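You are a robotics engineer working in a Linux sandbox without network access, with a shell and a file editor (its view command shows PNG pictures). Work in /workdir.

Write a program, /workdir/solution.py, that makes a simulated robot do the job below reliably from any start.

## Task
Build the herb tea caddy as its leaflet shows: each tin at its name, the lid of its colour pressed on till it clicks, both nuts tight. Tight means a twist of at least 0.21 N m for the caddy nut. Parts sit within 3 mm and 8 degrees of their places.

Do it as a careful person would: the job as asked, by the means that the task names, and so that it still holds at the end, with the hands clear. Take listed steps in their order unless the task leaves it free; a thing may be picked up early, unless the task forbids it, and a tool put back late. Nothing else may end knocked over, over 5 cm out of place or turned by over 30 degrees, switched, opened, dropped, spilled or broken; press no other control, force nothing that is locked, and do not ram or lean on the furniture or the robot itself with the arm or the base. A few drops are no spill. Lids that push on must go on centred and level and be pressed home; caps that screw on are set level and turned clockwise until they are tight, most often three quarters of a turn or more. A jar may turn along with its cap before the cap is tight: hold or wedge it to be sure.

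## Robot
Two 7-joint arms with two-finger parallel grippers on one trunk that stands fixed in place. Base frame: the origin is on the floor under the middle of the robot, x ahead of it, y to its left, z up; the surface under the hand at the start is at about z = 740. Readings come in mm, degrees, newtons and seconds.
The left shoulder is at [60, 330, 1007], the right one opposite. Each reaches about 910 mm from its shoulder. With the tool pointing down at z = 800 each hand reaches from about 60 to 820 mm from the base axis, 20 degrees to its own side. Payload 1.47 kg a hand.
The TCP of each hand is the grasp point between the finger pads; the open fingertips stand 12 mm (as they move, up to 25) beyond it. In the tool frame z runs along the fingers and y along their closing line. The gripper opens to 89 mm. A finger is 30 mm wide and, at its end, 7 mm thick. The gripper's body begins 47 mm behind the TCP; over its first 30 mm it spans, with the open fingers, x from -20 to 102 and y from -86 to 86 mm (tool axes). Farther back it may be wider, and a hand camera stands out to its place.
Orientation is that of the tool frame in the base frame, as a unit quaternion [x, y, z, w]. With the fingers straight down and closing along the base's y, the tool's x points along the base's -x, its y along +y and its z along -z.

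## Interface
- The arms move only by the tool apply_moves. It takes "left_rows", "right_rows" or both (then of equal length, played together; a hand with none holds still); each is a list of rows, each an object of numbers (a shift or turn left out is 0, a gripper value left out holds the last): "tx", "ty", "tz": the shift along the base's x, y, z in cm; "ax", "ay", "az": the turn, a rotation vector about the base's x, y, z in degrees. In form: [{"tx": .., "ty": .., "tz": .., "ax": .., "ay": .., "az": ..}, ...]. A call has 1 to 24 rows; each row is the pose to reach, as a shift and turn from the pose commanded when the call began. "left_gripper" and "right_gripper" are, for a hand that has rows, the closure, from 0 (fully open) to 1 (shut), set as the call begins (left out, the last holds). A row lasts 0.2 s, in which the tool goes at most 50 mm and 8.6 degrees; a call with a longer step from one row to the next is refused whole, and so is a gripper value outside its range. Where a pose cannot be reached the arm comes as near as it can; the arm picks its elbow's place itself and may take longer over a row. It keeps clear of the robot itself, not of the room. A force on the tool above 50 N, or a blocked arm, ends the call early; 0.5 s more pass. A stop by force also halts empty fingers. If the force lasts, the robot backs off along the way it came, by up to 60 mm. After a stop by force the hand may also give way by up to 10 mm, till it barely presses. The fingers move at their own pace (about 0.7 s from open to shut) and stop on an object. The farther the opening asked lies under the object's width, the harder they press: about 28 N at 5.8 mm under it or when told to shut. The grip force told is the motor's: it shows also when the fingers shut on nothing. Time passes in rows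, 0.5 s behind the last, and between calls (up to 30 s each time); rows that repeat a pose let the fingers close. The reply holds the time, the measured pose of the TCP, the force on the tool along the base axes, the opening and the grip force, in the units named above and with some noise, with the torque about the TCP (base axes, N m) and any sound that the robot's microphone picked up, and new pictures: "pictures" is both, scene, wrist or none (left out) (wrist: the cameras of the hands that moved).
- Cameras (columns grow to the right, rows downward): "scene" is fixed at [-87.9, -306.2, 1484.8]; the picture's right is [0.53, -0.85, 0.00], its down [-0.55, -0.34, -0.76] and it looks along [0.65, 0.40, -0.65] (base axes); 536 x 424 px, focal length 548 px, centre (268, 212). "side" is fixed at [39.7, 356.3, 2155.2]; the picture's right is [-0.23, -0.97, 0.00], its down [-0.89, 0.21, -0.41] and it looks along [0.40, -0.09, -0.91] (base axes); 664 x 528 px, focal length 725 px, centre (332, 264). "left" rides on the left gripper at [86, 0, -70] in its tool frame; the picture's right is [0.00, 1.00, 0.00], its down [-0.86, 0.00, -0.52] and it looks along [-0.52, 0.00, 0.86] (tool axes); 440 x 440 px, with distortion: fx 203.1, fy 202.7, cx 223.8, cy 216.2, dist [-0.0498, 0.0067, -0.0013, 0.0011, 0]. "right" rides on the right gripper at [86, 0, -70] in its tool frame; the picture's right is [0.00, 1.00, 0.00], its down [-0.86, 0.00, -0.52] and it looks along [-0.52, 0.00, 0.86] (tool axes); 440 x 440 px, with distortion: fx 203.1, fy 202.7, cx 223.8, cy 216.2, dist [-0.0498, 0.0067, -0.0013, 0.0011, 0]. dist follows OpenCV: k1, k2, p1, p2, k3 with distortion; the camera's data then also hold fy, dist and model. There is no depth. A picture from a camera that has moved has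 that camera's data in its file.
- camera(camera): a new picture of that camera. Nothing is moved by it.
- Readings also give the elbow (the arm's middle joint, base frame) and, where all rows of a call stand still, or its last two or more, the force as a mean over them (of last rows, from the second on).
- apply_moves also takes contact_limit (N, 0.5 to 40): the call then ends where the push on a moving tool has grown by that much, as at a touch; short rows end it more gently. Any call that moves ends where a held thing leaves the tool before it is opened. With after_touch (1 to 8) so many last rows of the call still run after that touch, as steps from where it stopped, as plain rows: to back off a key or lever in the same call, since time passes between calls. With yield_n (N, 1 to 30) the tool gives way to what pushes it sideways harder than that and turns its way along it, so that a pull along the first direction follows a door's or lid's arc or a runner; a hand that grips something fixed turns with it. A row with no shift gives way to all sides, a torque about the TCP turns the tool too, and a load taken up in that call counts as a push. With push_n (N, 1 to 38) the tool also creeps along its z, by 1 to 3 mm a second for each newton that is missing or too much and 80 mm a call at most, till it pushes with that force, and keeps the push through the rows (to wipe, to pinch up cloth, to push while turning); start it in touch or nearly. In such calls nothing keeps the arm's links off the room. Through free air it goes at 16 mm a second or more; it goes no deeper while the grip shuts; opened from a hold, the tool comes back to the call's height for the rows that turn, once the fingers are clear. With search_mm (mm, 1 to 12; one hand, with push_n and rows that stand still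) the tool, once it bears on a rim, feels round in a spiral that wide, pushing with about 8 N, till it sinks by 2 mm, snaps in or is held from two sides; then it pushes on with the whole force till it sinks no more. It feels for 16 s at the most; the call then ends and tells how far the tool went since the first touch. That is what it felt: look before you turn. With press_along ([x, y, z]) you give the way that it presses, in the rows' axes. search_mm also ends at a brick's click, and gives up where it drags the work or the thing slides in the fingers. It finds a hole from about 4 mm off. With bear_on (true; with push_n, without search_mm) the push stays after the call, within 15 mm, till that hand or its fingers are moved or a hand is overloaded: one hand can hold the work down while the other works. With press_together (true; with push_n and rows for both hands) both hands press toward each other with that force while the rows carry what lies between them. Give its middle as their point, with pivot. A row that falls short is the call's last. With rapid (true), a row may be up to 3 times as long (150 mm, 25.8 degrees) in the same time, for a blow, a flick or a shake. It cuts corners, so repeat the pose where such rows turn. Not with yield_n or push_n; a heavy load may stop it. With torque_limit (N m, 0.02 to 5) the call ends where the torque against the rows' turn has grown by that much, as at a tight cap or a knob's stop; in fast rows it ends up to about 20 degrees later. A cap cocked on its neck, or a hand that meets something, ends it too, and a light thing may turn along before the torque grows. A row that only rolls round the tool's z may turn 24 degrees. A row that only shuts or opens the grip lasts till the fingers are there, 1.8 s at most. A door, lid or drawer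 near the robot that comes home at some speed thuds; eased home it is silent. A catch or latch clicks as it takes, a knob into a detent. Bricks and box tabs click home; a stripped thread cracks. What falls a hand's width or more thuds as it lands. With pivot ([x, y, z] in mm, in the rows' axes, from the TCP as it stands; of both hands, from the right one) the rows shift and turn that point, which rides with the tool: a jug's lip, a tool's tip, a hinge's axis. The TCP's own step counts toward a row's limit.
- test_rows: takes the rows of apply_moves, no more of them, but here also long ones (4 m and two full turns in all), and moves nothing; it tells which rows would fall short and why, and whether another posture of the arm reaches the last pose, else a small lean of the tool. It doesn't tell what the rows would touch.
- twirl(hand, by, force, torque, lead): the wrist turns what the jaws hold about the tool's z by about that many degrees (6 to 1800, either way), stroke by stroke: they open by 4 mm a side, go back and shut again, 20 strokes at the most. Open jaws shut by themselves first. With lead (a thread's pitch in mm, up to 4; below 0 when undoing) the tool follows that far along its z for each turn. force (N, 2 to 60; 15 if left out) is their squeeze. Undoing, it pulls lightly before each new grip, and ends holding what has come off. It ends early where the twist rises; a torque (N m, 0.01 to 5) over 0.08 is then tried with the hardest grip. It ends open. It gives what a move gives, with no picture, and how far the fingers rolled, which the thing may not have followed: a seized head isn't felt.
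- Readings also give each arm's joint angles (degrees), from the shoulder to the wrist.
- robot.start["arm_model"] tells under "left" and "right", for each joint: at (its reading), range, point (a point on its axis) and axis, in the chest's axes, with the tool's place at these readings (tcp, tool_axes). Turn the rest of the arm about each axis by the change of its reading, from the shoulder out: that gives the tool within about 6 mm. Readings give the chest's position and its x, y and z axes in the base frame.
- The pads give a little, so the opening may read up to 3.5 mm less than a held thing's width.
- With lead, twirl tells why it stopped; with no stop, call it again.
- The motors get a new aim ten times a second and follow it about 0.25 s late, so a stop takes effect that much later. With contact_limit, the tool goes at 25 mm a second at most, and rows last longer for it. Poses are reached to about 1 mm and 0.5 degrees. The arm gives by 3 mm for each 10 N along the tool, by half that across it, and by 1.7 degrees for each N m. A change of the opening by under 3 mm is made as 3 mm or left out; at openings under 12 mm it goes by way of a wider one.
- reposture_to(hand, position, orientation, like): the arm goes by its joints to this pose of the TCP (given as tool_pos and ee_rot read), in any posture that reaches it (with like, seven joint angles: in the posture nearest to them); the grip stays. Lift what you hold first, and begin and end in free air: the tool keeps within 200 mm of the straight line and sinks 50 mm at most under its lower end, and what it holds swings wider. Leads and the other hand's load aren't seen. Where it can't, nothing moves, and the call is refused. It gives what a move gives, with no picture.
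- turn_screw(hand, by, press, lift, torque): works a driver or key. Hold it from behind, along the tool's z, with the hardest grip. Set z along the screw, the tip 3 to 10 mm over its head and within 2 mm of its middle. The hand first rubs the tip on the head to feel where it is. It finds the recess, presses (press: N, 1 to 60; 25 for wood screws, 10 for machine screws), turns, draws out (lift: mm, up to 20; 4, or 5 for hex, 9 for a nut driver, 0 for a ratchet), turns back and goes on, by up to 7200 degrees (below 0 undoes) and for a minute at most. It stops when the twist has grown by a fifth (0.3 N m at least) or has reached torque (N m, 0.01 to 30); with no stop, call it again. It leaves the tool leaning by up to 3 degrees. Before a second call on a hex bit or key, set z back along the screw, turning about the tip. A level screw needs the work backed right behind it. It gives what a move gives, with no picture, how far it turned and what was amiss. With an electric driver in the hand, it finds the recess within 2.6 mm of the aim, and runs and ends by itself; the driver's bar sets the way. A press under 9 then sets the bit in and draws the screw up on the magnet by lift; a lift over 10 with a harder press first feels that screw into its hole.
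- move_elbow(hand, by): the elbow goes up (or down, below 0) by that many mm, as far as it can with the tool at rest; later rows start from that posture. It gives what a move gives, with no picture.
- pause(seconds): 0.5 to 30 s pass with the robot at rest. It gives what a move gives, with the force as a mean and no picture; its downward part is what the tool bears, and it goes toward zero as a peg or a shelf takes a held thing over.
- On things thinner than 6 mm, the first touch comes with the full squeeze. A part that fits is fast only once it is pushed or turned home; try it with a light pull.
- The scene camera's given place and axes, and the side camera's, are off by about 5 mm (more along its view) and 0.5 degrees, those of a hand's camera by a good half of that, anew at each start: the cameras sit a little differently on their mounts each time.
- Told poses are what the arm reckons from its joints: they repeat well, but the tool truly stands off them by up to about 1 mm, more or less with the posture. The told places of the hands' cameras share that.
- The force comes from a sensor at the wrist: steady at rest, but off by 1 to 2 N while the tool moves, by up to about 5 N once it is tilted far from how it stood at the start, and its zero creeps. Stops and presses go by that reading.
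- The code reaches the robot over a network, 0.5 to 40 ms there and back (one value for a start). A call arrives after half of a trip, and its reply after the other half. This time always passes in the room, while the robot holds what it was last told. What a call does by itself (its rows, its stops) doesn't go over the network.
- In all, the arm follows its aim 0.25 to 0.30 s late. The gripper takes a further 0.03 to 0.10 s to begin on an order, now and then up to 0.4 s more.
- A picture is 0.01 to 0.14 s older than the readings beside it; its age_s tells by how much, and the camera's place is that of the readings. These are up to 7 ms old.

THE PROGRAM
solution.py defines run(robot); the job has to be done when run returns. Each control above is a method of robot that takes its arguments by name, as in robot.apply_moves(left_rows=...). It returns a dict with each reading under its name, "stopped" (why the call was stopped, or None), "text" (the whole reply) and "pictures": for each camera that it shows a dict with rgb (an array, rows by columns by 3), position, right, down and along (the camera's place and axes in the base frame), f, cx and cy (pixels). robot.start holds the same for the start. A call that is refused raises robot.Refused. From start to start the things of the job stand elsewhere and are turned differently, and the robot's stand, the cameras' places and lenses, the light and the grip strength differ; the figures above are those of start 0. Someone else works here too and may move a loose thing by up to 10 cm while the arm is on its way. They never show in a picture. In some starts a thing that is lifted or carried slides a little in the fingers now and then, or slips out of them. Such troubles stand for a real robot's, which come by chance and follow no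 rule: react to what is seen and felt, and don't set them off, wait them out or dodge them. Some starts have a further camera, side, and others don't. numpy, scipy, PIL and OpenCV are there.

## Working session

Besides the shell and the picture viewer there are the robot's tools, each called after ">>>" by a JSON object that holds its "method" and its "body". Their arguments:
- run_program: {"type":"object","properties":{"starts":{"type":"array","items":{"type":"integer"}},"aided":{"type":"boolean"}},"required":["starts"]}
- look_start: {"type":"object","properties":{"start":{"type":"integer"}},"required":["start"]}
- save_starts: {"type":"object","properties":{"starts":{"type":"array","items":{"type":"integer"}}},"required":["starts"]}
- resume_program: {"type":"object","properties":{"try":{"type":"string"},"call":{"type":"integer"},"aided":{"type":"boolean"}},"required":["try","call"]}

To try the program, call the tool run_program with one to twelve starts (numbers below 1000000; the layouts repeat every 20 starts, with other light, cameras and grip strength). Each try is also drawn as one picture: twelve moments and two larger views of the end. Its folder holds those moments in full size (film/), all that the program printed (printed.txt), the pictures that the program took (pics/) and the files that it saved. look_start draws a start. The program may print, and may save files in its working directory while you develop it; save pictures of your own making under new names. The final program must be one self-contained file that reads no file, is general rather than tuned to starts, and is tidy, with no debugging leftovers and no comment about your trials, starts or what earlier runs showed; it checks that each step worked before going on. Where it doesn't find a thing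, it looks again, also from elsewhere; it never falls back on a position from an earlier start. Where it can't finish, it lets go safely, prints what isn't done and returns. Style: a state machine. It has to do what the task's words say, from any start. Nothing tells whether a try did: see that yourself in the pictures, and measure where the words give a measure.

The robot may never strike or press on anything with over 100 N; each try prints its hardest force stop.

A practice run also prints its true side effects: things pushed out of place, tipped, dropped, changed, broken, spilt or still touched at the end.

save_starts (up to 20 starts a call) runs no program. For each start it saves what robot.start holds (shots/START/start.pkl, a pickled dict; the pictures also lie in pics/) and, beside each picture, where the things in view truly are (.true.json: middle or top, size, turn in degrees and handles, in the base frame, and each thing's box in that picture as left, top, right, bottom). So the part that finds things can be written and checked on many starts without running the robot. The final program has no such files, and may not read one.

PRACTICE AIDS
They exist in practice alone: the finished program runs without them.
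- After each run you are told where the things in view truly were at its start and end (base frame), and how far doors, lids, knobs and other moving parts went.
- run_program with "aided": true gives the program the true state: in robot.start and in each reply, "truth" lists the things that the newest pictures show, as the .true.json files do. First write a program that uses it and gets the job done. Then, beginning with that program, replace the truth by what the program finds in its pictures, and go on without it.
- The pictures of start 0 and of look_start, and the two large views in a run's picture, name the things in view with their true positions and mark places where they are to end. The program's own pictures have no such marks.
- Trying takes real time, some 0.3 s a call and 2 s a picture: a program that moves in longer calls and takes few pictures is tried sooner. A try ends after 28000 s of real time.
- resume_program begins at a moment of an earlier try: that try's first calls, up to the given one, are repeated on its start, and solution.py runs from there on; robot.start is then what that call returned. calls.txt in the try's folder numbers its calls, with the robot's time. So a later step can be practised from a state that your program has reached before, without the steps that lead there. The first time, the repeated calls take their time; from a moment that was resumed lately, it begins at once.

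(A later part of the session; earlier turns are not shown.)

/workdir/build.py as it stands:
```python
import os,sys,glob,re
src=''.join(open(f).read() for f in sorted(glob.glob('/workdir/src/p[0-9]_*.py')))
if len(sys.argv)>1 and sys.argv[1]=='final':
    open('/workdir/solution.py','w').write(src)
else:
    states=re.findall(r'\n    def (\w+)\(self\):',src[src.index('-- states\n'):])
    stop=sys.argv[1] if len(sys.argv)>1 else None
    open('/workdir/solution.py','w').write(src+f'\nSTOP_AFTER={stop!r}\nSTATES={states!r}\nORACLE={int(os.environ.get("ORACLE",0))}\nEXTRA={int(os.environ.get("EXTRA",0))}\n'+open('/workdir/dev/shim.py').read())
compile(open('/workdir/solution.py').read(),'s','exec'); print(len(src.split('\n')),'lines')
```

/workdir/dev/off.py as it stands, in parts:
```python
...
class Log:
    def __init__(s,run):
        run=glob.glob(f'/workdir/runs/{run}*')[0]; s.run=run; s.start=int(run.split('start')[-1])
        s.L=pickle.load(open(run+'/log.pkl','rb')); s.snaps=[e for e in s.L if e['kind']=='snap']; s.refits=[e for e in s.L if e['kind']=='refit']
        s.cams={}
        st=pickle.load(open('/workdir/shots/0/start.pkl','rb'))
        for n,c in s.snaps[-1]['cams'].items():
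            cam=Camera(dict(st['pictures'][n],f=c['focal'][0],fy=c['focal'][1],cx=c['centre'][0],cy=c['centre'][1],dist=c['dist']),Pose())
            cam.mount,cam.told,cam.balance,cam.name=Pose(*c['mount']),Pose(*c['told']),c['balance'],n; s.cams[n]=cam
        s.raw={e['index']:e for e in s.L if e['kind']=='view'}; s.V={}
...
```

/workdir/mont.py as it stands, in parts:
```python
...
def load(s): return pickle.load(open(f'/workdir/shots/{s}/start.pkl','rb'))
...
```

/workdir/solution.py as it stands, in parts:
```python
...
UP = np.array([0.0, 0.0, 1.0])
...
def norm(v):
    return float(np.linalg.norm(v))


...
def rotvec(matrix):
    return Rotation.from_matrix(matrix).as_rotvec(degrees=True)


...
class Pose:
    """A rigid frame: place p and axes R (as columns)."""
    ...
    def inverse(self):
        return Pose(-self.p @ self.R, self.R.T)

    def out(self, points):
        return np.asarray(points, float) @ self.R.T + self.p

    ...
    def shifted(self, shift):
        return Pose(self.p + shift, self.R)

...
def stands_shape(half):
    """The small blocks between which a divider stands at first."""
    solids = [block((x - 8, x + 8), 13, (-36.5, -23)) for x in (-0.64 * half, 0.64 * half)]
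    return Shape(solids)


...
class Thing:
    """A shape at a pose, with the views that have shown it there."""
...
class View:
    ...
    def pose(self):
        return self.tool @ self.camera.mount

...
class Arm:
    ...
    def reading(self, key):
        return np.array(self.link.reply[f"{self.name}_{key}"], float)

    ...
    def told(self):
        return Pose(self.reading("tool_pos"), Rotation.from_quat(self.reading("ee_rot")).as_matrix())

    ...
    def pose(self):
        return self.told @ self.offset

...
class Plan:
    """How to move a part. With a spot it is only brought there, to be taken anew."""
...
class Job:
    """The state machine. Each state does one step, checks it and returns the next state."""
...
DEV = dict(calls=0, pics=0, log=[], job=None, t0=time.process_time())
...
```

```bash
cd /workdir && for s in 40 46 51 44 49; do echo "== $s"; tail -n 3 runs/022_start$s/printed.txt | cut -c1-900 | sed 's/  */ /g'; done; ls -la runs/022_start49/.link | head -8; ls runs/022_start49/.link | wc -l; du -sh runs/022_start45 runs; ps aux --sort=-rss | head -5 | cut -c1-200
```

```text
== 40
 true green tin d[-58.9 74.4 6. ] tilt13(0) yaw0.0 MISS
 SEARCH: green tin (call 139, pic 42, clock 283, cpu 90)
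 #140 r n14 {'right_gripper': 0.0} -> [742.4 -102.0 977.1|-91.1/8.0] F[0.3, 0.1, -0.2] T0.00 g89.0/0 
== 46
 true cross divider d[1.7 0.3 2.4] tilt0(0) yaw0.2 
 CHOOSE: second cross divider (call 113, pic 34, clock 235, cpu 105)
 LOCATE: pink tin (call 113, pic 34, clock 235, cpu 105)
== 51
 true pink tin d[-0.8 -1.3 -0.1] tilt0(0) yaw0.0 
 CHOOSE: pink tin (call 112, pic 38, clock 222, cpu 102)
 LOCATE: green tin (call 112, pic 38, clock 222, cpu 102)
== 44
 #963 l n12 {'left_gripper': 0.0} -> [621.1 202.6 979.9|-122.6/0.1] F[-0.1, -0.3, 0.8] T-0.01 g88.8/0 
 #965 l n17 {'left_gripper': 0.0} -> [621.1 205.6 979.5|-12.6/0.0] F[-0.1, -0.3, 0.8] T-0.01 g88.8/0 
 #967 l n17 {'left_gripper': 0.0} -> [619.4 204.2 979.3|97.3/0.4] F[-0.3, -0.1, 0.8] T0.00 g88.8/0 
== 49
mount right [ 0.8 0.5 -0.7] [-1.1 0.7 -2.2] [-0.1 0. 0.3]
 
SUMMARY calls 1035 pics 269 clock 2098 cpu 275 searches 2; skipped ['first nut', 'second nut']; miss ['purple tin/verify', 'blue tin/verify', 'green tin/aim', 'yellow lid/set_down', 'purple tin/aim', 'blue tin/aim']; not done []; troubles ['yellow tin/pick: it is not between the fingers', 'green lid/centre: the fingers met something on the way down', 'green lid/centre: the fingers met something on the way down', 'second nut/insert: it does not go in', 'second nut/tighten: the fingers lost it', 'second nut/aim: the second nut left the fingers', 'second nut/locate: there is no way to take the second nut', 'second nut/locate: there is no way to take the second nut']
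total 9156
drwxr-xr-x 2 agent agent 61440 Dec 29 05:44 .
drwxr-xr-x 4 agent agent  4096 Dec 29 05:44 ..
-rw-r--r-- 1 agent agent  5383 Jan  1  1970 answer0
-rw-r--r-- 1 agent agent  3948 Jan  1  1970 answer1
-rw-r--r-- 1 agent agent  2385 Jan  1  1970 answer10
-rw-r--r-- 1 agent agent  2383 Jan  1  1970 answer100
-rw-r--r-- 1 agent agent  3962 Jan  1  1970 answer1000
2074
108M	runs/022_start45
1.5G	runs
USER       PID %CPU %MEM    VSZ   RSS TTY      STAT START   TIME COMMAND
root         1  0.5  0.3  65740 13660 ?        S<Ll Dec28   2:16 /process_api --firecracker-init --addr 0.0.0.0:2024 --max-ws-buffer-size 32768 --block-local-connections --log-vsock-port 5002 --contro
agent    25398  0.0  0.1   7112  4200 ?        R    06:15   0:00 ps aux --sort=-rss
agent      432  0.0  0.0   6076  3660 ?        Ss   Dec28   0:00 bash /dev/fd/3
```

```bash
cd /workdir && cat > dev/ins.py <<'E'
# ins.py KIND RUN... : compact account of insertions, in the part's axes
import sys,re,glob,numpy as np
for run in sys.argv[2:]:
    T=open(glob.glob(f'/workdir/runs/{run}*')[0]+'/printed.txt').read()
    B=re.split(r'\n(?=  [A-Z_]+: )',T)
    for a,b in zip(B,B[1:]):
        if not (b.startswith('  INSERT') and sys.argv[1] in b.split('\n')[0]): continue
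        name=b.split(': ')[1].split('  (')[0]
        tr=re.findall(r'true (.*?) d\[(.*?)\] (?:tilt\S+\((\d+)\) )?yaw(\S+)',a); out=''
        C=re.findall(r'#\d+ l n\d+ (.*?)-> \[(\S+) (\S+) (\S+)\|(\S+)/(\S+)\] F\[(.*?)\] T(\S+)',b)
        yaw=np.radians(float(C[0][4])); R=np.array([[np.cos(yaw),np.sin(yaw)],[-np.sin(yaw),np.cos(yaw)]])
        pb=[t for t in tr if t[0]=='box']; pp=[t for t in tr if t[0]!='box' and t[0].split()[-1]==name.split()[-1]]
        if pb and pp:
            d=np.array(pp[-1][1].split(),float)-np.array(pb[-1][1].split(),float); out='err%s z%.1f t%s yaw%.1f'%(np.round(R@d[:2],1),d[2],pp[-1][2],float(pp[-1][3])-float(pb[-1][3]))
        z0=float(C[0][3]); s=''
        for c in C[1:]:
            F=np.array(eval('['+c[6]+']')); f=R@F[:2]
            s+=' %s%.1f'%('w' if 'push' in c[0] else '',float(c[3])-z0)+('(%.0f,%.0f,%.0f;%.2f)'%(*f,F[2],float(c[7])) if 'push' in c[0] else '')
        print(run[-2:],name[:12],re.findall(r'pic (\d+)',b)[0],out,s[:170],'FAIL' if 'TROUBLE' in b else '')
E
python dev/ins.py divider 022_start4{0,2,4,5,6,9} 022_start5{1,3,4,7}
```

```text
40 long divider 18 err[ 0.  -0.5] z-1.1 t0 yaw0.1  -12.0 w-18.1(-2,3,0;0.01) -29.4 w-34.5(-5,4,3;-0.08) -39.2 w-46.4(-1,2,-0;0.17) -48.9 
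40 first cross  24 err[-0.8 -0.6] z-2.0 t0 yaw0.0  -13.0 w-19.2(-2,-0,0;-0.01) -41.2 w-49.4(-5,-0,2;-0.02) -49.4 
40 second cross 30 err[ 0.5 -0.3] z-2.5 t0 yaw-0.3  -14.0 w-25.7(-1,0,-0;-0.06) -50.5 
42 long divider 20 err[-0.7 -0.1] z-0.9 t0 yaw0.2  -11.9 w-11.8(-0,-0,1;0.03) -11.9 w-11.9(-1,2,2;0.18) -12.2 w-13.4(-3,1,3;-0.03) -13.4 w-15.2(0,3,4;0.01) -29.2 FAIL
42 long divider 24 err[-0.9  0.6] z-1.7 t1 yaw-0.3  -11.8 w-17.7(0,4,1;-0.25) -25.4 w-31.9(-0,6,2;0.06) -42.8 w-50.0(-2,5,6;0.33) -50.0 
42 first cross  30 err[-0.2 -0.6] z-0.3 t0 yaw0.1  -12.2 w-16.8(-2,3,1;0.06) -27.1 w-32.4(-2,5,1;0.00) -33.9 w-45.3(-1,2,-0;0.03) -49.1 
42 second cross 36 err[-1.   0.3] z-1.4 t0 yaw0.1  -11.6 w-12.0(-3,0,3;-0.07) -12.4 w-12.8(-2,2,3;-0.04) -12.7 w-12.5(-4,1,2;-0.01) -13.1 w-12.1(-1,-1,3;-0.02) -13.5 FAIL
42 second cross 37 err[-0.7 -0. ] z-1.5 t1 yaw0.0  -15.8 w-15.3(-4,2,3;0.02) -16.2 w-18.0(1,4,2;0.07) -18.2 w-18.7(2,4,2;0.09) -18.8 w-21.0(1,3,2;0.06) -21.3 FAIL
44 long divider 18 err[1.8 0.6] z0.0 t1 yaw-0.8  -11.6 w-11.6(-0,-3,5;-0.08) -12.0 w-10.7(-1,-2,4;-0.20) -10.8 w-13.0(-3,0,3;-0.18) -13.3 w-13.5(-6,1,4;0.06) -13.8 FAIL
44 long divider 19 err[ 0.6 -0.3] z-0.7 t2 yaw-0.7  -16.3 w-23.9(-0,-5,2;-0.04) -29.2 w-35.3(-0,-6,2;0.00) -42.3 w-47.6(-2,-1,4;0.01) -49.7 
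44 first cross  25 err[ 1.9 -0.6] z-0.8 t1 yaw-0.3  -11.4 w-18.8(3,-0,1;0.02) -29.3 w-33.9(6,-2,1;0.09) -34.8 w-43.2(4,-2,1;0.04) -48.7 
44 second cross 31 err[ 0.9 -0.9] z-0.4 t0 yaw-0.7  -11.8 w-14.1(3,-1,2;-0.02) -22.0 w-28.0(5,-3,2;0.01) -36.4 w-46.4(3,-1,1;-0.09) -49.0 
45 long divider 18 err[-0.  -0.1] z-1.2 t1 yaw0.0  -11.2 w-25.3(-1,0,0;0.02) -30.5 w-38.4(-5,-0,2;-0.08) -44.1 w-48.5(-5,1,4;-0.09) -48.6 
45 first cross  24 err[-0.5 -0.6] z-0.3 t0 yaw-0.3  -12.1 w-20.9(-2,2,1;0.06) -40.8 w-43.6(-3,7,4;-0.01) -45.3 
45 second cross 30 err[0.9 0.1] z-1.2 t0 yaw0.0  -13.3 w-23.6(-0,4,1;0.11) -28.7 w-33.7(-1,5,2;0.00) -44.9 
46 long divider 18 err[1.2 0.1] z-0.6 t0 yaw0.1  -11.2 w-16.7(-5,-0,2;0.02) -27.1 w-30.8(-4,-0,2;-0.01) -34.9 w-41.9(-5,-0,1;-0.01) -48.6 
46 first cross  26 err[0.8 0. ] z-0.1 t1 yaw-0.4  -12.9 w-16.5(0,3,1;0.10) -33.9 w-41.2(-1,6,2;-0.05) -44.9 w-49.0(-2,7,5;-0.08) -49.0 
46 second cross 32 err[1.8 0.3] z-0.4 t1 yaw-0.1  -12.1 w-15.2(-0,3,1;-0.01) -20.5 w-32.0(-1,6,2;-0.05) -39.2 w-48.3(-0,6,2;-0.08) -48.7 
49 long divider 20 err[-0.2  0. ] z-0.6 t0 yaw0.3  -12.5 w-17.5(4,2,2;-0.01) -21.8 w-27.6(5,3,3;-0.07) -35.3 w-48.5(1,1,3;0.10) -48.6 
49 first cross  26 err[-0.8  0.6] z-2.0 t0 yaw-0.2  -49.1 
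49 second cross 32 err[-1.2  0.5] z-1.3 t0 yaw0.4  -12.7 w-26.8(1,-0,-0;0.02) -48.4 
51 long divider 18 err[ 0.5 -0. ] z-0.4 t0 yaw0.2  -12.2 w-28.0(2,2,0;0.14) -48.8 
51 first cross  24 err[-1.4  0.3] z-0.2 t0 yaw-0.2  -35.5 w-46.7(-1,4,1;-0.04) -48.1 
51 second cross 30 err[ 0.2 -0.7] z-0.3 t0 yaw-0.7  -41.5 w-49.1(-0,2,2;0.14) -49.1 
53 long divider 20 err[ 0.4 -0.7] z-1.1 t0 yaw0.1  -14.4 w-24.8(3,-2,1;0.03) -34.8 w-45.0(2,-4,1;0.08) -50.0 
53 first cross  26 err[ 0.1 -0.1] z-0.9 t1 yaw0.0  -25.1 w-36.1(4,0,1;0.04) -47.8 
53 second cross 32 err[0.6 0.2] z-1.0 t1 yaw-0.1  -12.0 w-23.5(3,0,1;0.03) -32.4 w-43.1(4,-0,1;0.03) -49.0 
54 long divider 18 err[0.7 0.5] z0.4 t0 yaw0.0  -9.5 w-11.1(1,-3,2;0.00) -12.2 w-12.4(3,-4,2;0.11) -12.6 w-12.5(4,-4,0;0.15) -12.5 w-12.7(3,-4,1;0.21) -12.6 FAIL
54 long divider 19 err[ 0.5 -0.6] z1.2 t2 yaw0.5  -8.3 w-8.8(0,-3,2;0.23) -10.3 w-9.8(1,-3,2;0.25) -9.9 w-9.7(1,-3,2;0.22) -9.8 w-10.0(3,-3,3;0.27) -10.1 FAIL
54 long divider 20 err[ 1.3 -0.7] z0.0 t0 yaw-0.0  -10.7 w-11.2(2,-1,0;0.07) -11.2 w-11.2(3,-2,1;0.17) -10.8 w-10.3(2,-2,3;0.12) -10.2 w-20.2(0,-4,1;-0.10) -33.4 FAIL
54 long divider 21 err[0.1 0.6] z-0.2 t1 yaw0.2  -11.6 w-11.8(1,-5,3;0.17) -11.7 w-11.3(-0,-3,2;0.18) -11.2 w-11.2(1,-2,1;0.13) -11.1 w-17.9(-1,-4,1;0.01) -24.2 FAIL
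54 long divider 22 err[0.2 0.2] z-0.8 t1 yaw-0.0  -12.1 w-11.3(1,-3,3;0.13) -11.3 w-11.7(0,-3,2;0.10) -11.5 w-11.8(0,-3,2;0.11) -11.8 w-11.7(-1,-3,1;-0.19) -11.3 FAIL
54 first cross  27 err[-2.  -2.2] z-1.3 t0 yaw0.1  -10.5 w-11.3(-2,-2,3;0.05) -11.2 w-10.8(-2,1,5;0.01) -10.8 w-19.1(-4,-2,1;0.03) -25.0 w-30.6(-3,-3,2;0.03) -47.9 
54 second cross 33 err[-2.4  0.8] z30.8 t22 yaw-0.7  -0.2 w-0.3(-2,-1,5;-0.02) -0.5 w-0.5(-3,-0,4;0.03) -0.5 w-0.6(-2,1,3;0.00) -0.8 w-0.8(-2,0,4;-0.06) -0.9 FAIL
54 second cross 34 err[-1.4  2.3] z29.6 t20 yaw-0.7  0.0 w-0.2(-3,1,4;0.03) -0.3 w-0.3(-1,-1,3;-0.03) -0.4 w-0.4(-3,-1,4;-0.03) -0.3 w-0.5(-3,-0,4;-0.07) -0.5 FAIL
54 second cross 35 err[-0.4  0.2] z29.6 t19 yaw-1.2  -0.9 w-0.6(-1,-1,2;0.04) -0.9 w-0.8(-2,-1,4;-0.06) -1.0 w-0.6(0,-0,3;-0.02) -0.9 w-0.3(-3,2,6;0.03) -0.4 FAIL
54 second cross 36 err[-1.5  1.5] z30.1 t21 yaw-1.5  -2.8 w-2.9(6,1,3;-0.01) -2.9 w-3.7(0,-0,4;0.03) -3.6 w-3.8(2,1,4;-0.03) -3.5 w-3.9(3,-0,3;-0.02) -3.6 FAIL
54 second cross 37 err[-0.5  1.1] z27.0 t18 yaw-1.0  -2.5 w-3.4(-1,0,4;-0.03) -3.4 w-3.3(2,-0,2;0.01) -3.3 w-3.5(3,-0,2;-0.03) -3.5 w-3.6(1,-0,3;0.01) -3.4 FAIL
57 long divider 18 err[-0.1  0. ] z-0.6 t1 yaw0.1  -13.1 w-24.8(-0,-4,1;0.07) -28.6 w-44.0(-1,-5,-0;0.07) -48.5 
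57 first cross  25 err[ 1.6 -2.3] z-0.8 t0 yaw-0.7  -11.2 w-11.4(1,0,3;-0.04) -13.3 w-13.9(-1,1,2;-0.06) -14.2 w-14.4(1,0,3;0.00) -16.3 w-18.5(1,-2,2;0.03) -29.0 FAIL
57 first cross  27 err[ 1.4 -1.4] z-0.2 t0 yaw-0.3  -9.7 w-10.3(1,-0,3;-0.01) -13.0 w-12.6(0,-1,2;-0.01) -12.6 w-13.3(-0,-2,3;0.04) -13.5 w-13.0(-0,-4,4;0.06) -13.3 FAIL
57 first cross  28 err[ 1.8 -1.3] z-1.6 t3 yaw0.5  -13.3 w-14.3(1,-3,2;0.04) -15.0 w-15.1(-0,-5,3;0.05) -16.5 w-16.7(1,-7,3;0.18) -18.0 w-19.7(-1,-3,4;0.07) -27.6 FAIL
57 second cross 34 err[-0.2 -0.2] z-1.1 t1 yaw-0.1  -11.6 w-17.0(3,-1,1;0.04) -30.3 w-36.2(5,-3,2;0.13) -39.0 w-48.9(0,-2,3;0.20) -49.0 
```

```bash
cd /workdir && python dev/ins.py nut 022_start4{2,5,9} 022_start5{3,4,7}; python dev/ins.py handle 022_start4{2,5,9} 022_start5{3,4,7};  python dev/ins.py ' lid' 022_start45 022_start5{4,7}; W=170 ./lg 022_start42 'TIGHTEN' 22; echo ...; W=170 ./lg 022_start42 'TIGHTEN' 330 | grep -B14 -m1 'TROUBLE'
```

```text
42 first nut 212   -6.5 w-8.2(-1,2,2;0.03) -13.7 
45 first nut 165   -5.8 w-6.4(-1,1,2;0.00) -6.8 w-6.8(-0,1,1;0.00) -6.3 w-6.5(0,1,0;0.00) -7.7 w-6.9(-0,1,1;0.00) -7.7 FAIL
45 first nut 166   -6.9 w-7.6(-1,1,2;0.01) -7.3 w-7.4(-0,1,1;0.01) -8.7 w-12.1(-2,2,1;0.00) -13.1 
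45 second nut 174   -13.1 
49 second nut 260   -8.9 w-8.3(-1,-0,2;-0.02) -8.3 w-9.3(-2,0,2;-0.01) -9.2 w-8.9(-1,0,1;-0.02) -8.8 w-8.2(-2,0,4;-0.01) -8.3 FAIL
49 second nut 261   -9.7 w-8.4(-0,1,2;-0.02) -8.4 w-13.5(-2,1,0;0.00) -15.0 
53 first nut 184   -14.3 
53 second nut 190   -9.1 w-14.9(-0,-0,2;-0.01) -14.9 
54 first nut 175   -7.4 w-8.9(-0,-3,1;-0.03) -8.9 w-7.3(-1,0,-0;-0.04) -7.2 w-14.7(-0,-4,1;-0.03) -14.7 
54 second nut 183   -8.3 w-9.1(1,-2,1;-0.04) -9.2 w-8.4(1,-2,1;-0.03) -8.6 w-9.2(0,-3,0;-0.04) -9.1 w-9.2(1,-3,2;-0.04) -9.5 FAIL
54 second nut 184   -8.4 w-10.3(1,-2,1;-0.03) -10.2 w-9.7(0,-4,0;-0.05) -9.2 w-8.4(-2,-0,2;-0.04) -8.5 w-9.1(-2,-3,2;-0.04) -9.4 FAIL
54 second nut 185   -9.2 w-8.9(2,-3,1;-0.04) -8.6 w-8.2(-2,-1,2;-0.04) -8.2 w-14.1(2,-1,-2;-0.04) -14.2 
57 first nut 162   -6.4 w-6.5(-1,1,3;-0.01) -6.6 w-6.4(-1,0,2;0.00) -6.4 w-13.1(-2,-1,3;0.00) -13.1 
57 second nut 168   -6.7 w-6.8(-2,1,3;-0.01) -6.8 w-13.7(-3,-1,3;-0.03) -13.7 
42 handle 182 err[ 0.7 -0.4] z-1.1 t0 yaw0.7  -9.1 w-15.1(1,2,-0;0.05) -18.0 w-27.1(1,3,3;0.06) -27.1 
45 handle 157 err[ 0.7 -0.5] z-1.4 t0 yaw0.3  -8.8 w-13.9(-1,1,1;0.02) -27.2 
49 handle 193 err[-0.5 -0.4] z-0.7 t0 yaw0.0  -11.7 w-26.8(2,1,2;-0.02) -26.8 
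53 handle 176 err[-1.4 -0.5] z-2.4 t1 yaw-0.2  -9.6 w-12.5(-2,1,2;0.12) -12.8 w-21.9(-0,-1,-1;0.05) -26.8 
54 handle 167 err[ 1.5 -0.3] z-0.1 t1 yaw0.2  -7.1 w-12.8(2,-2,-1;0.14) -20.8 w-26.0(3,-3,2;0.06) -26.0 
57 handle 156 err[0.8 0.4] z-0.1 t1 yaw-0.1  -19.9 w-26.0(0,-3,2;-0.01) -26.0 
45 pink lid 100 err[ 2.1 -0.4] z0.2 t1 yaw-0.2  -21.0 
45 green lid 106 err[ 1.7 -0.1] z0.9 t1 yaw-0.2  -21.6 
45 yellow lid 113 err[ 1.9 -0.5] z0.9 t1 yaw-0.2  -16.6 w-20.1(0,1,1;0.00) -20.3 
45 orange lid 119   -16.6 w-17.4(1,0,1;-0.01) -21.4 
45 purple lid 125 err[1.7 0.1] z0.3 t1 yaw-0.2  -16.6 w-18.9(0,1,1;0.00) -20.8 
45 blue lid 131 err[ 1.6 -0.7] z0.7 t1 yaw-0.2  -21.1 
54 pink lid 115 err[1.  0.4] z1.1 t2 yaw0.2  -16.7 w-21.1(-0,1,1;-0.03) -21.2 
54 green lid 121 err[0.3 0.1] z0.1 t1 yaw0.3  -21.7 
54 yellow lid 135 err[0.2 0.1] z0.2 t2 yaw0.2  -20.9 
54 yellow lid 142 err[-1.  -0.6] z-0.6 t2 yaw0.2  -21.3 
54 orange lid 148   -15.2 w-15.3(-1,-2,2;-0.03) -15.6 w-15.5(-1,-3,1;-0.03) -15.5 w-14.8(-1,-1,2;-0.03) -15.0 w-16.7(-1,-1,2;-0.02) -17.1 FAIL
54 orange lid 149   -19.7 
54 purple lid 155 err[0.  0.1] z0.1 t0 yaw0.3  -16.7 w-21.0(-0,-0,2;-0.02) -21.0 
54 blue lid 161 err[0.6 0.2] z0.2 t0 yaw0.2  -20.3 
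57 pink lid 101 err[-0.4 -0.2] z-0.5 t2 yaw0.5  -17.7 w-21.7(-0,0,2;-0.02) -21.8 
57 green lid 107 err[-0.8  0.9] z-0.1 t1 yaw0.4  -15.9 w-22.4(-0,0,2;0.00) -22.4 
57 yellow lid 113 err[-0.2  0.6] z-0.3 t1 yaw0.3  -21.9 
57 orange lid 119   -15.9 w-21.7(-0,0,2;-0.01) -22.0 
57 orange lid 125   -16.9 w-22.6(2,-2,2;-0.01) -22.7 
57 purple lid 131 err[-0.8 -0. ] z-0.7 t1 yaw0.4  -17.2 w-22.8(-1,-0,2;-0.01) -22.7 
57 purple lid 137 err[0.5 0.1] z0.2 t1 yaw0.4  -25.4 
57 blue lid 150 err[0.1 0.6] z0.4 t1 yaw0.3  -21.2 
TIGHTEN: first nut  (t 1408)
#742 l n7 {'push_n': 4} -> [735.6 155.6 830.4|-4.1/1.4] F[-2.2, 3.4, 2.4] T0.05 g27.7/28 
#743 l n10 {gr0.61} -> [735.9 154.4 829.0|49.2/1.6] F[-0.2, 0.6, 0.0] T0.03 g34.3/0 
#744 l n2 {gr1.0} -> [735.5 155.4 829.1|49.0/1.7] F[-2.9, 1.7, 0.5] T0.02 g27.7/28 
#745 l n9 {'torque_limit': 0.3} -> [735.1 155.7 828.9|-4.5/1.2] F[-2.8, 1.9, -1.4] T0.04 g27.7/28 
#746 l n10 {gr0.61} -> [737.1 155.1 831.0|49.8/1.4] F[-0.4, 0.1, -0.3] T0.02 g34.7/0 
#747 l n2 {gr1.0} -> [735.9 155.5 831.7|49.7/1.4] F[-3.3, 1.8, 0.9] T0.02 g27.7/28 
#748 l n9 {'torque_limit': 0.3} -> [736.0 155.4 831.5|-4.5/1.8] F[-4.2, 2.0, 2.0] T0.04 g27.3/29 
#749 l n10 {gr0.61} -> [736.2 155.0 828.9|49.2/1.3] F[-0.7, 0.3, -0.3] T0.03 g34.3/0 
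#750 l n2 {gr1.0} -> [735.6 155.7 829.1|49.2/1.4] F[-3.0, 1.8, 0.7] T0.03 g27.7/28 
#751 l n9 {'torque_limit': 0.3} -> [735.6 155.6 829.0|-4.5/1.6] F[-1.7, 2.8, -0.9] T0.05 g27.7/28 
#752 l n10 {gr0.61} -> [736.0 154.7 831.1|49.3/1.4] F[-0.4, 0.2, -0.4] T0.03 g33.5/0 
#753 l n2 {gr1.0} -> [735.5 155.2 831.2|49.4/1.5] F[-2.9, 1.5, 0.7] T0.02 g27.3/28 
#754 l n9 {'torque_limit': 0.3} -> [735.2 155.5 830.9|-4.5/1.5] F[-4.7, 2.7, 2.4] T0.06 g27.3/27 
#755 l n10 {gr0.61} -> [736.8 154.9 828.8|49.5/1.2] F[-0.5, 0.3, -0.3] T0.03 g34.3/0 
#756 l n2 {gr1.0} -> [736.4 155.8 828.6|49.5/1.3] F[-3.5, 1.8, 0.8] T0.02 g27.7/28 
#757 l n9 {'torque_limit': 0.3} -> [736.5 155.3 828.5|-4.6/1.5] F[3.6, 1.8, -4.4] T0.05 g27.7/28 
#758 l n10 {gr0.61} -> [734.4 155.4 831.8|49.7/1.7] F[-0.5, 0.2, -0.3] T0.03 g33.9/0 
#759 l n2 {gr1.0} -> [734.9 154.9 832.0|49.5/1.7] F[0.8, 0.0, 0.1] T0.02 g27.3/28 
#760 l n9 {'torque_limit': 0.3} -> [734.4 155.6 831.8|-4.3/1.7] F[-4.4, 2.1, 3.5] T0.05 g27.3/28 
#761 l n10 {gr0.61} -> [737.1 154.9 827.9|49.4/1.3] F[-0.5, -0.1, -0.1] T0.01 g34.3/0 
#762 l n2 {gr1.0} -> [736.0 156.0 827.5|49.3/1.3] F[-3.2, 2.0, 0.8] T0.02 g27.7/28 
...
#921 l n2 {gr1.0} -> [738.4 152.4 824.4|49.2/1.4] F[-3.6, 2.0, 0.7] T0.06 g27.7/28 
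#922 l n9 {'torque_limit': 0.3} -> [739.7 152.6 824.0|-4.6/1.7] F[1.0, 2.2, -0.8] T0.05 g27.3/28 
#923 l n10 {gr0.61} -> [739.0 152.0 824.7|49.5/1.3] F[-0.7, 0.1, -1.1] T0.02 g34.3/0 
#924 l n2 {gr1.0} -> [738.4 152.6 824.3|49.4/1.4] F[-2.1, 1.7, -1.0] T-0.02 g27.7/28 
#925 l n9 {'torque_limit': 0.3} -> [739.8 152.2 824.1|-4.3/1.4] F[-0.8, 2.1, -0.7] T0.05 g27.3/28 
#926 l n10 {gr0.61} -> [739.1 152.2 823.7|49.2/1.6] F[-0.4, 0.1, -0.9] T0.00 g34.3/0 
#927 l n2 {gr1.0} -> [738.9 152.8 824.0|49.7/1.6] F[-2.6, 1.7, -0.1] T0.06 g27.7/28 
#928 l n9 {'torque_limit': 0.3} -> [739.7 152.3 824.1|-4.7/1.2] F[-0.2, 0.2, -0.9] T0.06 g27.3/27 
#929 l n10 {gr0.61} -> [739.7 151.7 824.6|49.3/1.9] F[-0.3, 0.3, -1.1] T0.02 g34.3/0 
#930 l n2 {gr1.0} -> [739.2 153.1 824.9|49.3/1.9] F[-2.0, 1.6, -0.9] T-0.02 g27.7/28 
#931 l n9 {'torque_limit': 0.3} -> [739.8 152.3 824.4|-4.4/1.1] F[1.5, 2.3, -1.2] T0.05 g27.3/28 
#932 l n10 {gr0.61} -> [740.0 151.6 824.0|49.5/1.6] F[-0.2, 0.1, -0.9] T0.00 g34.3/0 
#933 l n2 {gr1.0} -> [739.2 152.9 823.5|49.4/1.7] F[-2.9, 1.4, -0.9] T0.02 g27.7/28 
#934 l n9 {'torque_limit': 0.3} -> [740.6 152.6 824.1|-4.6/1.2] F[-0.1, 2.6, -1.3] T0.02 g27.7/28 
!!TROUBLE it does not get tight
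```

```bash
cd /workdir && cat dev/xarm.py | head -70; head -c 1500 dev/e11.py; echo; head -c 900 dev/e3.py; sed -n '44,48p' runs/022_start54/calls.txt | cut -c1-250
```

```text
import pickle, time
np.set_printoptions(suppress=True,precision=1,linewidth=170)
class XA:
    def __init__(s,W,name):
        s.W=W; s.r=W.r; s.n=name; m=s.r.start.get('arm_model')
        s.sh=np.array([60,330 if name=='left' else -330,1007.]); s.sg=1 if name=='left' else -1
    def rd(s,k): return s.W.last[s.n+'_'+k]
    @property
    def pose(s): return Pose(s.rd('tool_pos'),Rotation.from_quat(s.rd('ee_rot')).as_matrix())
    def outward(s,p,z):
        d=p-s.sh; return unit(d-z*(d@z))
    def twist(s,P):
        e=s.outward(P.p,P.z); return math.degrees(math.atan2(np.cross(e,-P.x)@-P.z,e@-P.x))%360
    def orient(s,p,z,tw):
        x=-(rot(-z*tw)@s.outward(p,z)); return Pose(p,np.array([x,np.cross(z,x),z]).T)
    def span(s,P): return norm(P.p-247*P.z-76*s.outward(P.p,P.z)-s.sh)
    def rows(s,rows,**kw):
        g=kw.pop('gap',None)
        if g is not None: kw[s.n+'_gripper']=float(np.clip(1-g/FULL_GAP,0,1))
        R=[dict(tx=d[0]/10,ty=d[1]/10,tz=d[2]/10,ax=a[0],ay=a[1],az=a[2]) for d,a in rows]
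        s.W.last=s.r.apply_moves(**{s.n+'_rows':R},**kw); return s.W.last
    def show(s,tag=''):
        L=s.W.last; P=s.pose
        extra=[l for l in L['text'].split('\n') if not any(l.startswith(k) for k in('clock','left_','right_','chest','left joints','right joints'))]
        print(tag,s.n[0],P.p,'yaw %.1f tilt %.1f'%(heading(-P.x),angle(P.z,-UP)),'F',s.rd('force'),'T',s.rd('wrist_torque'),'gap',s.rd('finger_gap'),s.rd('finger_force'),'|'.join(extra).replace('the force on the tool changed by as much as was asked; the commanded pose now lies on the row\'s line, as far along as the tool got','TOUCH')[:300])
    def go(s,G,gap=None,tag='go'):
        for it in range(6):
            P=s.pose; t0=s.twist(P); est=180+s.sg*s.rd('joint angles')[6]; t0=est+wrap(t0-est); t1=s.twist(G)
            n=max(1,math.ceil(norm(G.p-P.p)/40),math.ceil((abs(t1-t0)+angle(P.z,G.z)+angle((P.p-s.sh)*[1,1,0],(G.p-s.sh)*[1,1,0]))/7))
            rv=rotvec(swing(P.z,G.z)); rows=[]
            for k in list(range(1,min(n,22)+1)):
                Q=s.orient(P.p+(G.p-P.p)*k/n,rot(rv*k/n)@P.z,t0+(t1-t0)*k/n); rows.append((Q.p-P.p,rotvec(Q.R@P.R.T)))
            s.rows(rows+rows[-1:],gap=gap)
            if n<=22: break
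        e=s.pose.p-G.p
        if tag: s.show(tag+' err %.1f'%norm(e))
    def rel(s,d,a=(0,0,0),step=30,hold=1,tag='rel',**kw):
        d=np.array(d,float);a=np.array(a,float); n=max(1,math.ceil(norm(d)/step),math.ceil(norm(a)/8))
        s.rows([(d*k/n,a*k/n) for k in list(range(1,n+1))+[n]*hold],**kw)
        if tag: s.show(tag)
    def grip(s,gap): s.rel((0,0,0),hold=1,gap=gap,tag='grip')
    def shot(s,tag=''): return s.W.shot(s.n,tag)
    def look(s,tgt,yaw,height,lean=(0,0,0),tag=''):
        R=rot(lean)@downward(yaw); al=R@np.array([-0.35,0,0.937]); cam=np.array(tgt,float)+al*height/al[2]
        s.go(Pose(cam-R@[86,0,-70.],R),tag=''); s.shot(tag)
class XW:
    def __init__(s,r): s.r=r; s.last=r.start; s.shots=[]; s.L=XA(s,'left'); s.R=XA(s,'right')
    def shot(s,h,tag=''):
        pic=dict(s.r.camera(camera=h)['pictures'][h]); pic['tag']=tag; pic['cam']=h
        if h in('left','right'):
            a=s.L if h=='left' else s.R; pic['tool']=(a.pose.p,a.pose.R); pic['gap']=a.rd('finger_gap')
        s.shots.append(pic); pickle.dump(s.shots,open('shots.pkl','wb')); return pic
def truth(W,name,cam='left'):
    r=W.r.camera(camera=cam); pic=dict(r['pictures'][cam]); pic['tag']=name; pic['cam']=cam
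    if cam in('left','right'):
        a=W.L if cam=='left' else W.R; pic['tool']=(a.pose.p,a.pose.R); pic['gap']=a.rd('finger_gap')
    pic['truth']=r.get('truth'); W.shots.append(pic); pickle.dump(W.shots,open('shots.pkl','wb'))
    T=r['truth']; T=T['things'] if isinstance(T,dict) else T
    return [t for t in T if t['name']==name]
def wig(L,amp=1.2,yw=.6,n=3):
    P=L.pose; rows=[]
    for k in range(1,25):
        a=min(1,k/12)*(k<24); rows.append((P.x*amp*a*math.sin(k*.45)+P.y*amp*a*math.sin(k*1.1),UP*yw*a*math.sin(k*.75)))
    L.rows(rows,push_n=n); L.show('  wig')
def seat(L,z,lim=4,amp=1.2,yw=.6):
    for it in range(4):
        L.rel((0,0,z-2-L.pose.p[2]),step=4,contact_limit=lim,tag='  down')
        if L.pose.p[2]<z+1.5: break
        wig(L,amp,yw)
def run(robot):
    W=XW(robot); L,R=W.L,W.R
    def view(A,c,lean=31,tw=180):
        c=np.array(c,float); e=unit((c-A.sh)*[1,1,0]); z=-UP*math.cos(math.radians(lean))+e*math.sin(math.radians(lean))
        P=A.orient(c,z,tw); P=A.orient(c-P.R@[86,0,-70],z,tw); A.go(P,tag=''); 
        e=norm(A.pose.p-P.p)
        if e>2: A.show('short %.1f'%e)
        A.shot('survey')
    def park(A): A.go(A.orient(np.array([300,520*A.sg,1060.]),-UP,180),tag='')
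    park(R)
    for c in((500,570,1080),(660,580,1110),(540,420,1100),(640,280,1130),(480,230,1080),(560,80,1110)): view(L,c)
    park(L)
    for c in((470,-280,1080),(680,-230,1110),(560,-140,1080),(660,-30,1130),(470,-10,1080)): view(R,c)

def run(robot):
    W=XW(robot); L,R=W.L,W.R
    R.go(Pose([450,-200,1000],downward(200)))
    W.last=robot.move_elbow(hand='right',by=200); R.show('elbow'); print(W.last['right_elbow'])
    for tgt,yaw,ht in[([543,-100,763],200,130),([543,-100,763],100,130),([623,-100,809],100,130),([623,-100,809],200,130),([623,-100,790],290,170),([623,-100,790],340,170)]:
        R.look(tgt,yaw,ht,tag='tins')
    R.look([623,-100,790],290,110,lean=rot([0,0,290])@[0,-25,0],tag='tins')
    R.go(Pose([500,-200,1000],downward(90)))
    L.go(Pose([480,200,950],downward(90)))
    W.last=robot.move_elbow(hand='left',by=200); L.show('elbow'); print(W.last['left_elbow'])
    R.go(Pose([480,-40,980],rot([55,0,0])@downward(90)))
    L.go(Pose([480,100,870],downward(90)))
    R.shot('grip'); L.grip(49); R.shot('grip'); L.grip(8); R.shot('grip'); L.grip(88.8)
    L.go(Pose([480,130,870],downward(180))); R.shot('gr44 105.8 s camera
45 107.2 s apply_moves
46 109.1 s apply_moves
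47 114.0 s apply_moves
48 115.1 s apply_moves
```

```bash
cd /workdir && cat > dev/res.py <<'E'
# res.py RUN CALL EXP.py : solution.py that restores the job's state at that call and runs exp(job)
import sys,os,glob,pickle,base64,subprocess
run,call,exp=sys.argv[1],int(sys.argv[2]),sys.argv[3]
L=pickle.load(open(glob.glob(f'/workdir/runs/{run}*')[0]+'/log.pkl','rb'))
S=[e for e in L if e['kind']=='snap' and e['call']<=call+int(os.environ.get('AHEAD',1))][-1]
V=[e for e in L if e['kind']=='view' and e['call']<=call+1][-1]
first=[e for e in L if e['kind']=='snap' and e['tag']=='survey'][0]
subprocess.run([sys.executable,'/workdir/build.py'])
blob=base64.b64encode(pickle.dumps((S,V['held'],V['arm'],first['things']))).decode()
open('/workdir/solution.py','a').write(f'''
import base64
def _run(robot):
    S, held, armname, first = pickle.loads(base64.b64decode({blob!r}))
    job = Job(robot); sc = job.scene; mats = list(sc.mats); job.surveyed = True
    job.arm = job.left if armname == 'left' else job.right
    for a in (job.left, job.right):
        c = S['cams'][a.name]; a.camera.mount, a.camera.told, a.camera.balance, a.offset = Pose(*c['mount']), Pose(*c['told']), c['balance'], Pose(c['offset'])
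    named = {{t.name: t for t in (sc.box, sc.leaflet, *sc.parts)}}
    for n, p, R in S['things']: (mats.pop(0) if n == 'mat' else named[n]).pose = Pose(p, R)
    sc.stands = [Thing("stands", stands_shape(named[n].shape.solids[0].half[0]), Pose(p, R)) for n, p, R in first if 'divider' in n]
    job.part = named[S['part']]
    for p in sc.parts[:sc.parts.index(job.part)]:
        p.done = True
        seat = sc.box.pose.inverse() @ p.pose
        p.seat = seat if norm(seat.p - p.place.p) < 12 else None
    if held and job.arm.reading('finger_force') > 12:
        job.arm.held, job.arm.hold = named[held[0]], Pose(held[1], held[2]); job.plan = Plan(job.arm, job.arm.hold.inverse(), job.arm.gap + 20, 0)
        job.arm.held.pose = job.arm.pose @ job.arm.hold
    DEV['states'] = [('resume', job.part.name)]
    exp(job)
'''+open(exp).read())
compile(open('/workdir/solution.py').read(),'s','exec')
E
cat > dev/x1.py <<'E'
def exp(job):
    arm = job.left; rng = np.random.default_rng(1); home = arm.told.shifted(UP * 30); r = job.link.robot
    def go(steps, **o):
        rows = [dict(zip(("tx", "ty", "tz", "ax", "ay", "az"), map(float, [*np.array(s[:3]) / 10, *s[3:]]))) for s in steps]
        job.link.reply = r.apply_moves(left_rows=rows, **o); return arm.told
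    c = arm.told; P = go([[0] * 6] * 2); print('still', P.p - c.p)
    # commanded tracking: all shifts sum to zero now and then
    E = []; at = np.zeros(6)
    for k in range(24):
        g = np.r_[rng.normal(size=3) * (8, 8, 5) + (0, 0, 20), 0, 0, rng.normal() * 2] if k < 16 else at + np.r_[rng.normal(size=3) * 0.7, 0, 0, 0]
        P = go([(g - at) / 2, g - at, g - at]); e = np.r_[P.p - c.p, rotvec(P.R @ c.R.T)] - g; print('T', np.round(g - at, 1), np.round(e, 2)); at = g; E.append(e)
    np.set_printoptions(precision=2); print('tracked sd', np.std(E, 0), np.mean(E, 0))
    # settle with time, and dither
    for k in range(4):
        g = np.r_[rng.normal(size=3) * (8, 8, 5) + (0, 0, 20), 0, 0, 0]
        P = go([(g - at) / 2, g - at, g - at]); e0 = P.p - c.p - g[:3]; at = g
        P = go([[0] * 6] * 8); e1 = P.p - c.p - g[:3]
        P = go([np.r_[np.array([1, 1, 1]) * a, 0, 0, 0] for a in (1.6, -1.3, 1.0, -0.7, 0.4, 0, 0)]); print('D', e0, e1, P.p - c.p - g[:3])
    # slow steps along one line
    for ax in (0, 1, 5):
        P0 = arm.told; out = []
        for d in [0.3] * 7 + [-0.3] * 10 + [0.3] * 3:
            P = go([np.eye(6)[ax] * d]); out.append(np.r_[P.p - P0.p, rotvec(P.R @ P0.R.T)][ax])
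        print('S', ax, np.array(out))
E
python dev/res.py 022_start54 43 dev/x1.py
```

```text
1773 lines
```

>>> {"method": "resume_program", "body": {"try": "022_start54", "call": 43, "aided": true}}

```text
start 54: the program ran to its end; ended at 199 s after 99 calls; force stops 0; side effects: caddy long is still touched; picture: runs/023_start54/film.png
truly, at the start (base frame, mm): herb caddy box middle [518.0, 206.0, 774.0], turned 93.0 degrees; long divider middle [540.0, 510.0, 767.0], turned -90.0 degrees; cross divider middle [620.0, 582.0, 767.0], turned -90.0 degrees; cross divider middle [620.0, 438.0, 767.0], turned -90.0 degrees; chamomile tin middle [860.0, -133.0, 770.0], turned 57.0 degrees; mint tin middle [780.0, -124.0, 770.0], turned -165.0 degrees; horchata tin middle [705.0, -18.0, 779.0], turned -90.0 degrees; aniseed tin middle [636.0, -275.0, 763.0], turned -180.0 degrees; guayusa tin middle [623.0, -100.0, 779.0], turned -90.0 degrees; verbena tin middle [623.0, -18.0, 779.0], turned -90.0 degrees; caddy handle middle [705.0, 510.0, 790.0], turned -90.0 degrees; yellow tin lid middle [491.0, -250.0, 752.0], turned -6.0 degrees; green tin lid middle [465.0, -100.0, 756.0], turned -90.0 degrees; pink tin lid middle [462.0, 3.0, 756.0], turned 175.0 degrees; blue tin lid middle [588.0, -170.0, 756.0], turned 174.0 degrees; purple tin lid middle [543.0, -100.0, 756.0], turned -90.0 degrees
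truly, at the end (base frame, mm): herb caddy box middle [518.0, 206.0, 774.0], turned 93.0 degrees; long divider middle [521.0, 197.0, 851.0], turned 93.0 degrees; cross divider middle [620.0, 582.0, 767.0], turned -90.0 degrees; cross divider middle [620.0, 438.0, 767.0], turned -90.0 degrees; chamomile tin middle [860.0, -133.0, 770.0], turned 57.0 degrees; mint tin middle [780.0, -124.0, 770.0], turned -165.0 degrees; horchata tin middle [705.0, -18.0, 779.0], turned -90.0 degrees; aniseed tin middle [636.0, -275.0, 763.0], turned -180.0 degrees; guayusa tin middle [623.0, -100.0, 779.0], turned -90.0 degrees; verbena tin middle [623.0, -18.0, 779.0], turned -90.0 degrees; caddy handle middle [705.0, 510.0, 790.0], turned -90.0 degrees; yellow tin lid middle [491.0, -250.0, 752.0], turned -6.0 degrees; green tin lid middle [465.0, -100.0, 756.0], turned -90.0 degrees; pink tin lid middle [462.0, 3.0, 756.0], turned 175.0 degrees; blue tin lid middle [588.0, -170.0, 756.0], turned 174.0 degrees; purple tin lid middle [543.0, -100.0, 756.0], turned -90.0 degrees
                                                                                                                                                                                                                                                                                                                                                                                                                                                                                                                                                                                                                                                                                                                                                                                                                                                                                                                                                                                                                                                                                                                                                                                                                                                                                                                                                                      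                                                                                                                                                                                                                                                                                                                                                                                                                                                                                                                                                                                                                                                                                                                                                                                                                                                                                                                                                                                                                                                         
SUMMARY calls 2 pics 2 clock 199 cpu 0 searches 0; skipped None; miss None; not done ['long divider', 'first cross divider', 'second cross divider']; troubles None
```

```bash
cd /workdir; grep -v '^ *$' runs/023_start54/printed.txt | cut -c1-170 | sed 's/  */ /g' | head -40
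```

```text
TRUTH [{'name': 'herb caddy box', 'centre': [518.0, 206.0, 774.0], 'size': [272.0, 148.0, 69.0], 'yaw': 93.0, 'tilt': 0, 'foot_top_z': [740.0, 809.0]}, {'name': 'long div
still [0. 0.1 0.2]
T [ 2.8 6.6 21.7 0. 0. -2.6] [ 0.4 0.5 -0.1 0.1 -0.1 -0.2]
T [ 4.5 -3. -4.3 0. 0. 3.8] [ 0.4 -0.3 -0.3 0.1 -0.1 -0.2]
T [-4.3 -1.2 2.8 0. 0. -0.1] [ 0.8 0.2 0.3 0.1 -0.1 -0.3]
T [-8.8 -3.7 -2.6 0. 0. 0.1] [ 0.9 0.4 -0.1 0.1 -0.1 -0.4]
T [ 6.2 -1. -1.5 0. 0. -1.7] [ 0.7 0.3 0. 0.1 -0.1 -0.4]
T [-0.3 0.1 10.4 0. 0. 2.5] [ 0.6 0.3 0. 0.1 -0.1 -0.3]
T [-21.8 -12.9 -7.3 0. 0. -2.9] [ 0.3 -0.2 0.2 0.1 0.1 0.1]
T [23.4 16.9 11.5 0. 0. -1.4] [ 0.8 0.5 0. 0.1 -0.1 -0.1]
T [-4.7 14.6 -7.4 0. 0. 3.6] [ 0.4 0.4 0.2 0.2 0. -0.3]
T [ -1.1 -29.5 -2.4 0. 0. -1.1] [ 0.4 0.7 0.1 0.1 0.1 -0.2]
T [-5.7 7.7 -1.2 0. 0. -2.1] [ 0.2 0.4 -0.2 0.1 0.1 -0.5]
T [9. 6.2 0.5 0. 0. 0.9] [ 0.8 0.5 -0.4 0. -0. -0.2]
T [ 5.5 6.4 1.4 0. 0. -0.6] [ 0.1 0.9 0.2 0.1 -0.1 -0.2]
T [ 1.1 -11.1 2.8 0. 0. -0.5] [ 0.8 0.3 -0.1 0.1 0.1 -0.1]
T [ 1.5 3.9 -10.6 0. 0. 1.5] [ 0.4 0.6 -0.4 0.1 0.1 -0.4]
T [-6.9 2.3 1.3 0. 0. -1.6] [ 0.4 0.3 0.2 0.1 0.1 -0.1]
T [ 0.1 -0.3 0.2 0. 0. 0. ] [ 0.3 0.5 -0.1 0.1 0.1 -0.1]
T [ 0.5 -1.2 0.2 0. 0. 0. ] [ 0.4 0.2 -0.3 0.1 0.1 -0.1]
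T [ 0.9 -0.2 -0.6 0. 0. 0. ] [ 0.3 0.1 -0.1 0.1 0.1 -0.1]
T [0.5 0.2 0.6 0. 0. 0. ] [ 0.3 0.5 -0.6 0.1 0.1 -0.1]
T [-0.2 -1. -0.1 0. 0. 0. ] [ 1.2 0.4 0.1 0.1 0.1 -0.1]
T [-0.3 0.5 0.1 0. 0. 0. ] [ 0.5 0.3 -0.3 0.1 0.1 -0.1]
T [-1.1 -0.8 0.6 0. 0. 0. ] [ 0.1 0.5 0.1 0.1 0.1 -0.1]
T [ 0.5 -0.4 -0. 0. 0. 0. ] [ 0.6 0.5 0. 0.1 0.1 -0.1]
tracked sd [0.26 0.24 0.22 0.02 0.07 0.12] [ 0.51 0.37 -0.07 0.08 0.02 -0.21]
D [ 0.84 0.45 -0.08] [ 0.74 0.35 -0.28] [0.54 0.55 0.32]
D [ 1.05 0.26 -0.31] [ 1.05 0.46 -0.11] [0.95 0.56 0.19]
D [ 0.55 0.61 -0.11] [ 0.45 0.81 -0.11] [0.95 0.31 0.19]
D [ 0.44 1.1 -0.36] [ 0.54 0.9 -0.36] [0.44 1. 0.14]
S 0 [0. 0.8 0.8 0.8 1.3 2.1 2.1 2.1 2.1 1. 1. 1. 1. 0. 0. 0. 0. 0. 0. 0. ]
S 1 [ 0. 0. 1.1 0.9 0.9 2.1 2. 2. 0.7 0.9 0.9 0.9 -0.2 0. 0. 0. -1.5 -1.4 0.2 0. ]
S 5 [ 0.49 0.49 0.97 0.97 1.54 1.95 1.95 1.95 1.54 1.54 0.97 0.49 0.49 0. 0. -0.49 -0.97 -0.49 -0.49 0. ]
mount left [-0.62 1.1 -0.55] [ 1.45 2.25 -4.43] [-0.1 0. 0.3]
mount right [1.06 0.05 0.43] [ 0.08 3.85 -3.46] [-0.2 -0. 0.1]
SUMMARY calls 2 pics 2 clock 199 cpu 0 searches 0; skipped None; miss None; not done ['long divider', 'first cross divider', 'second cross divider']; troubles None
```

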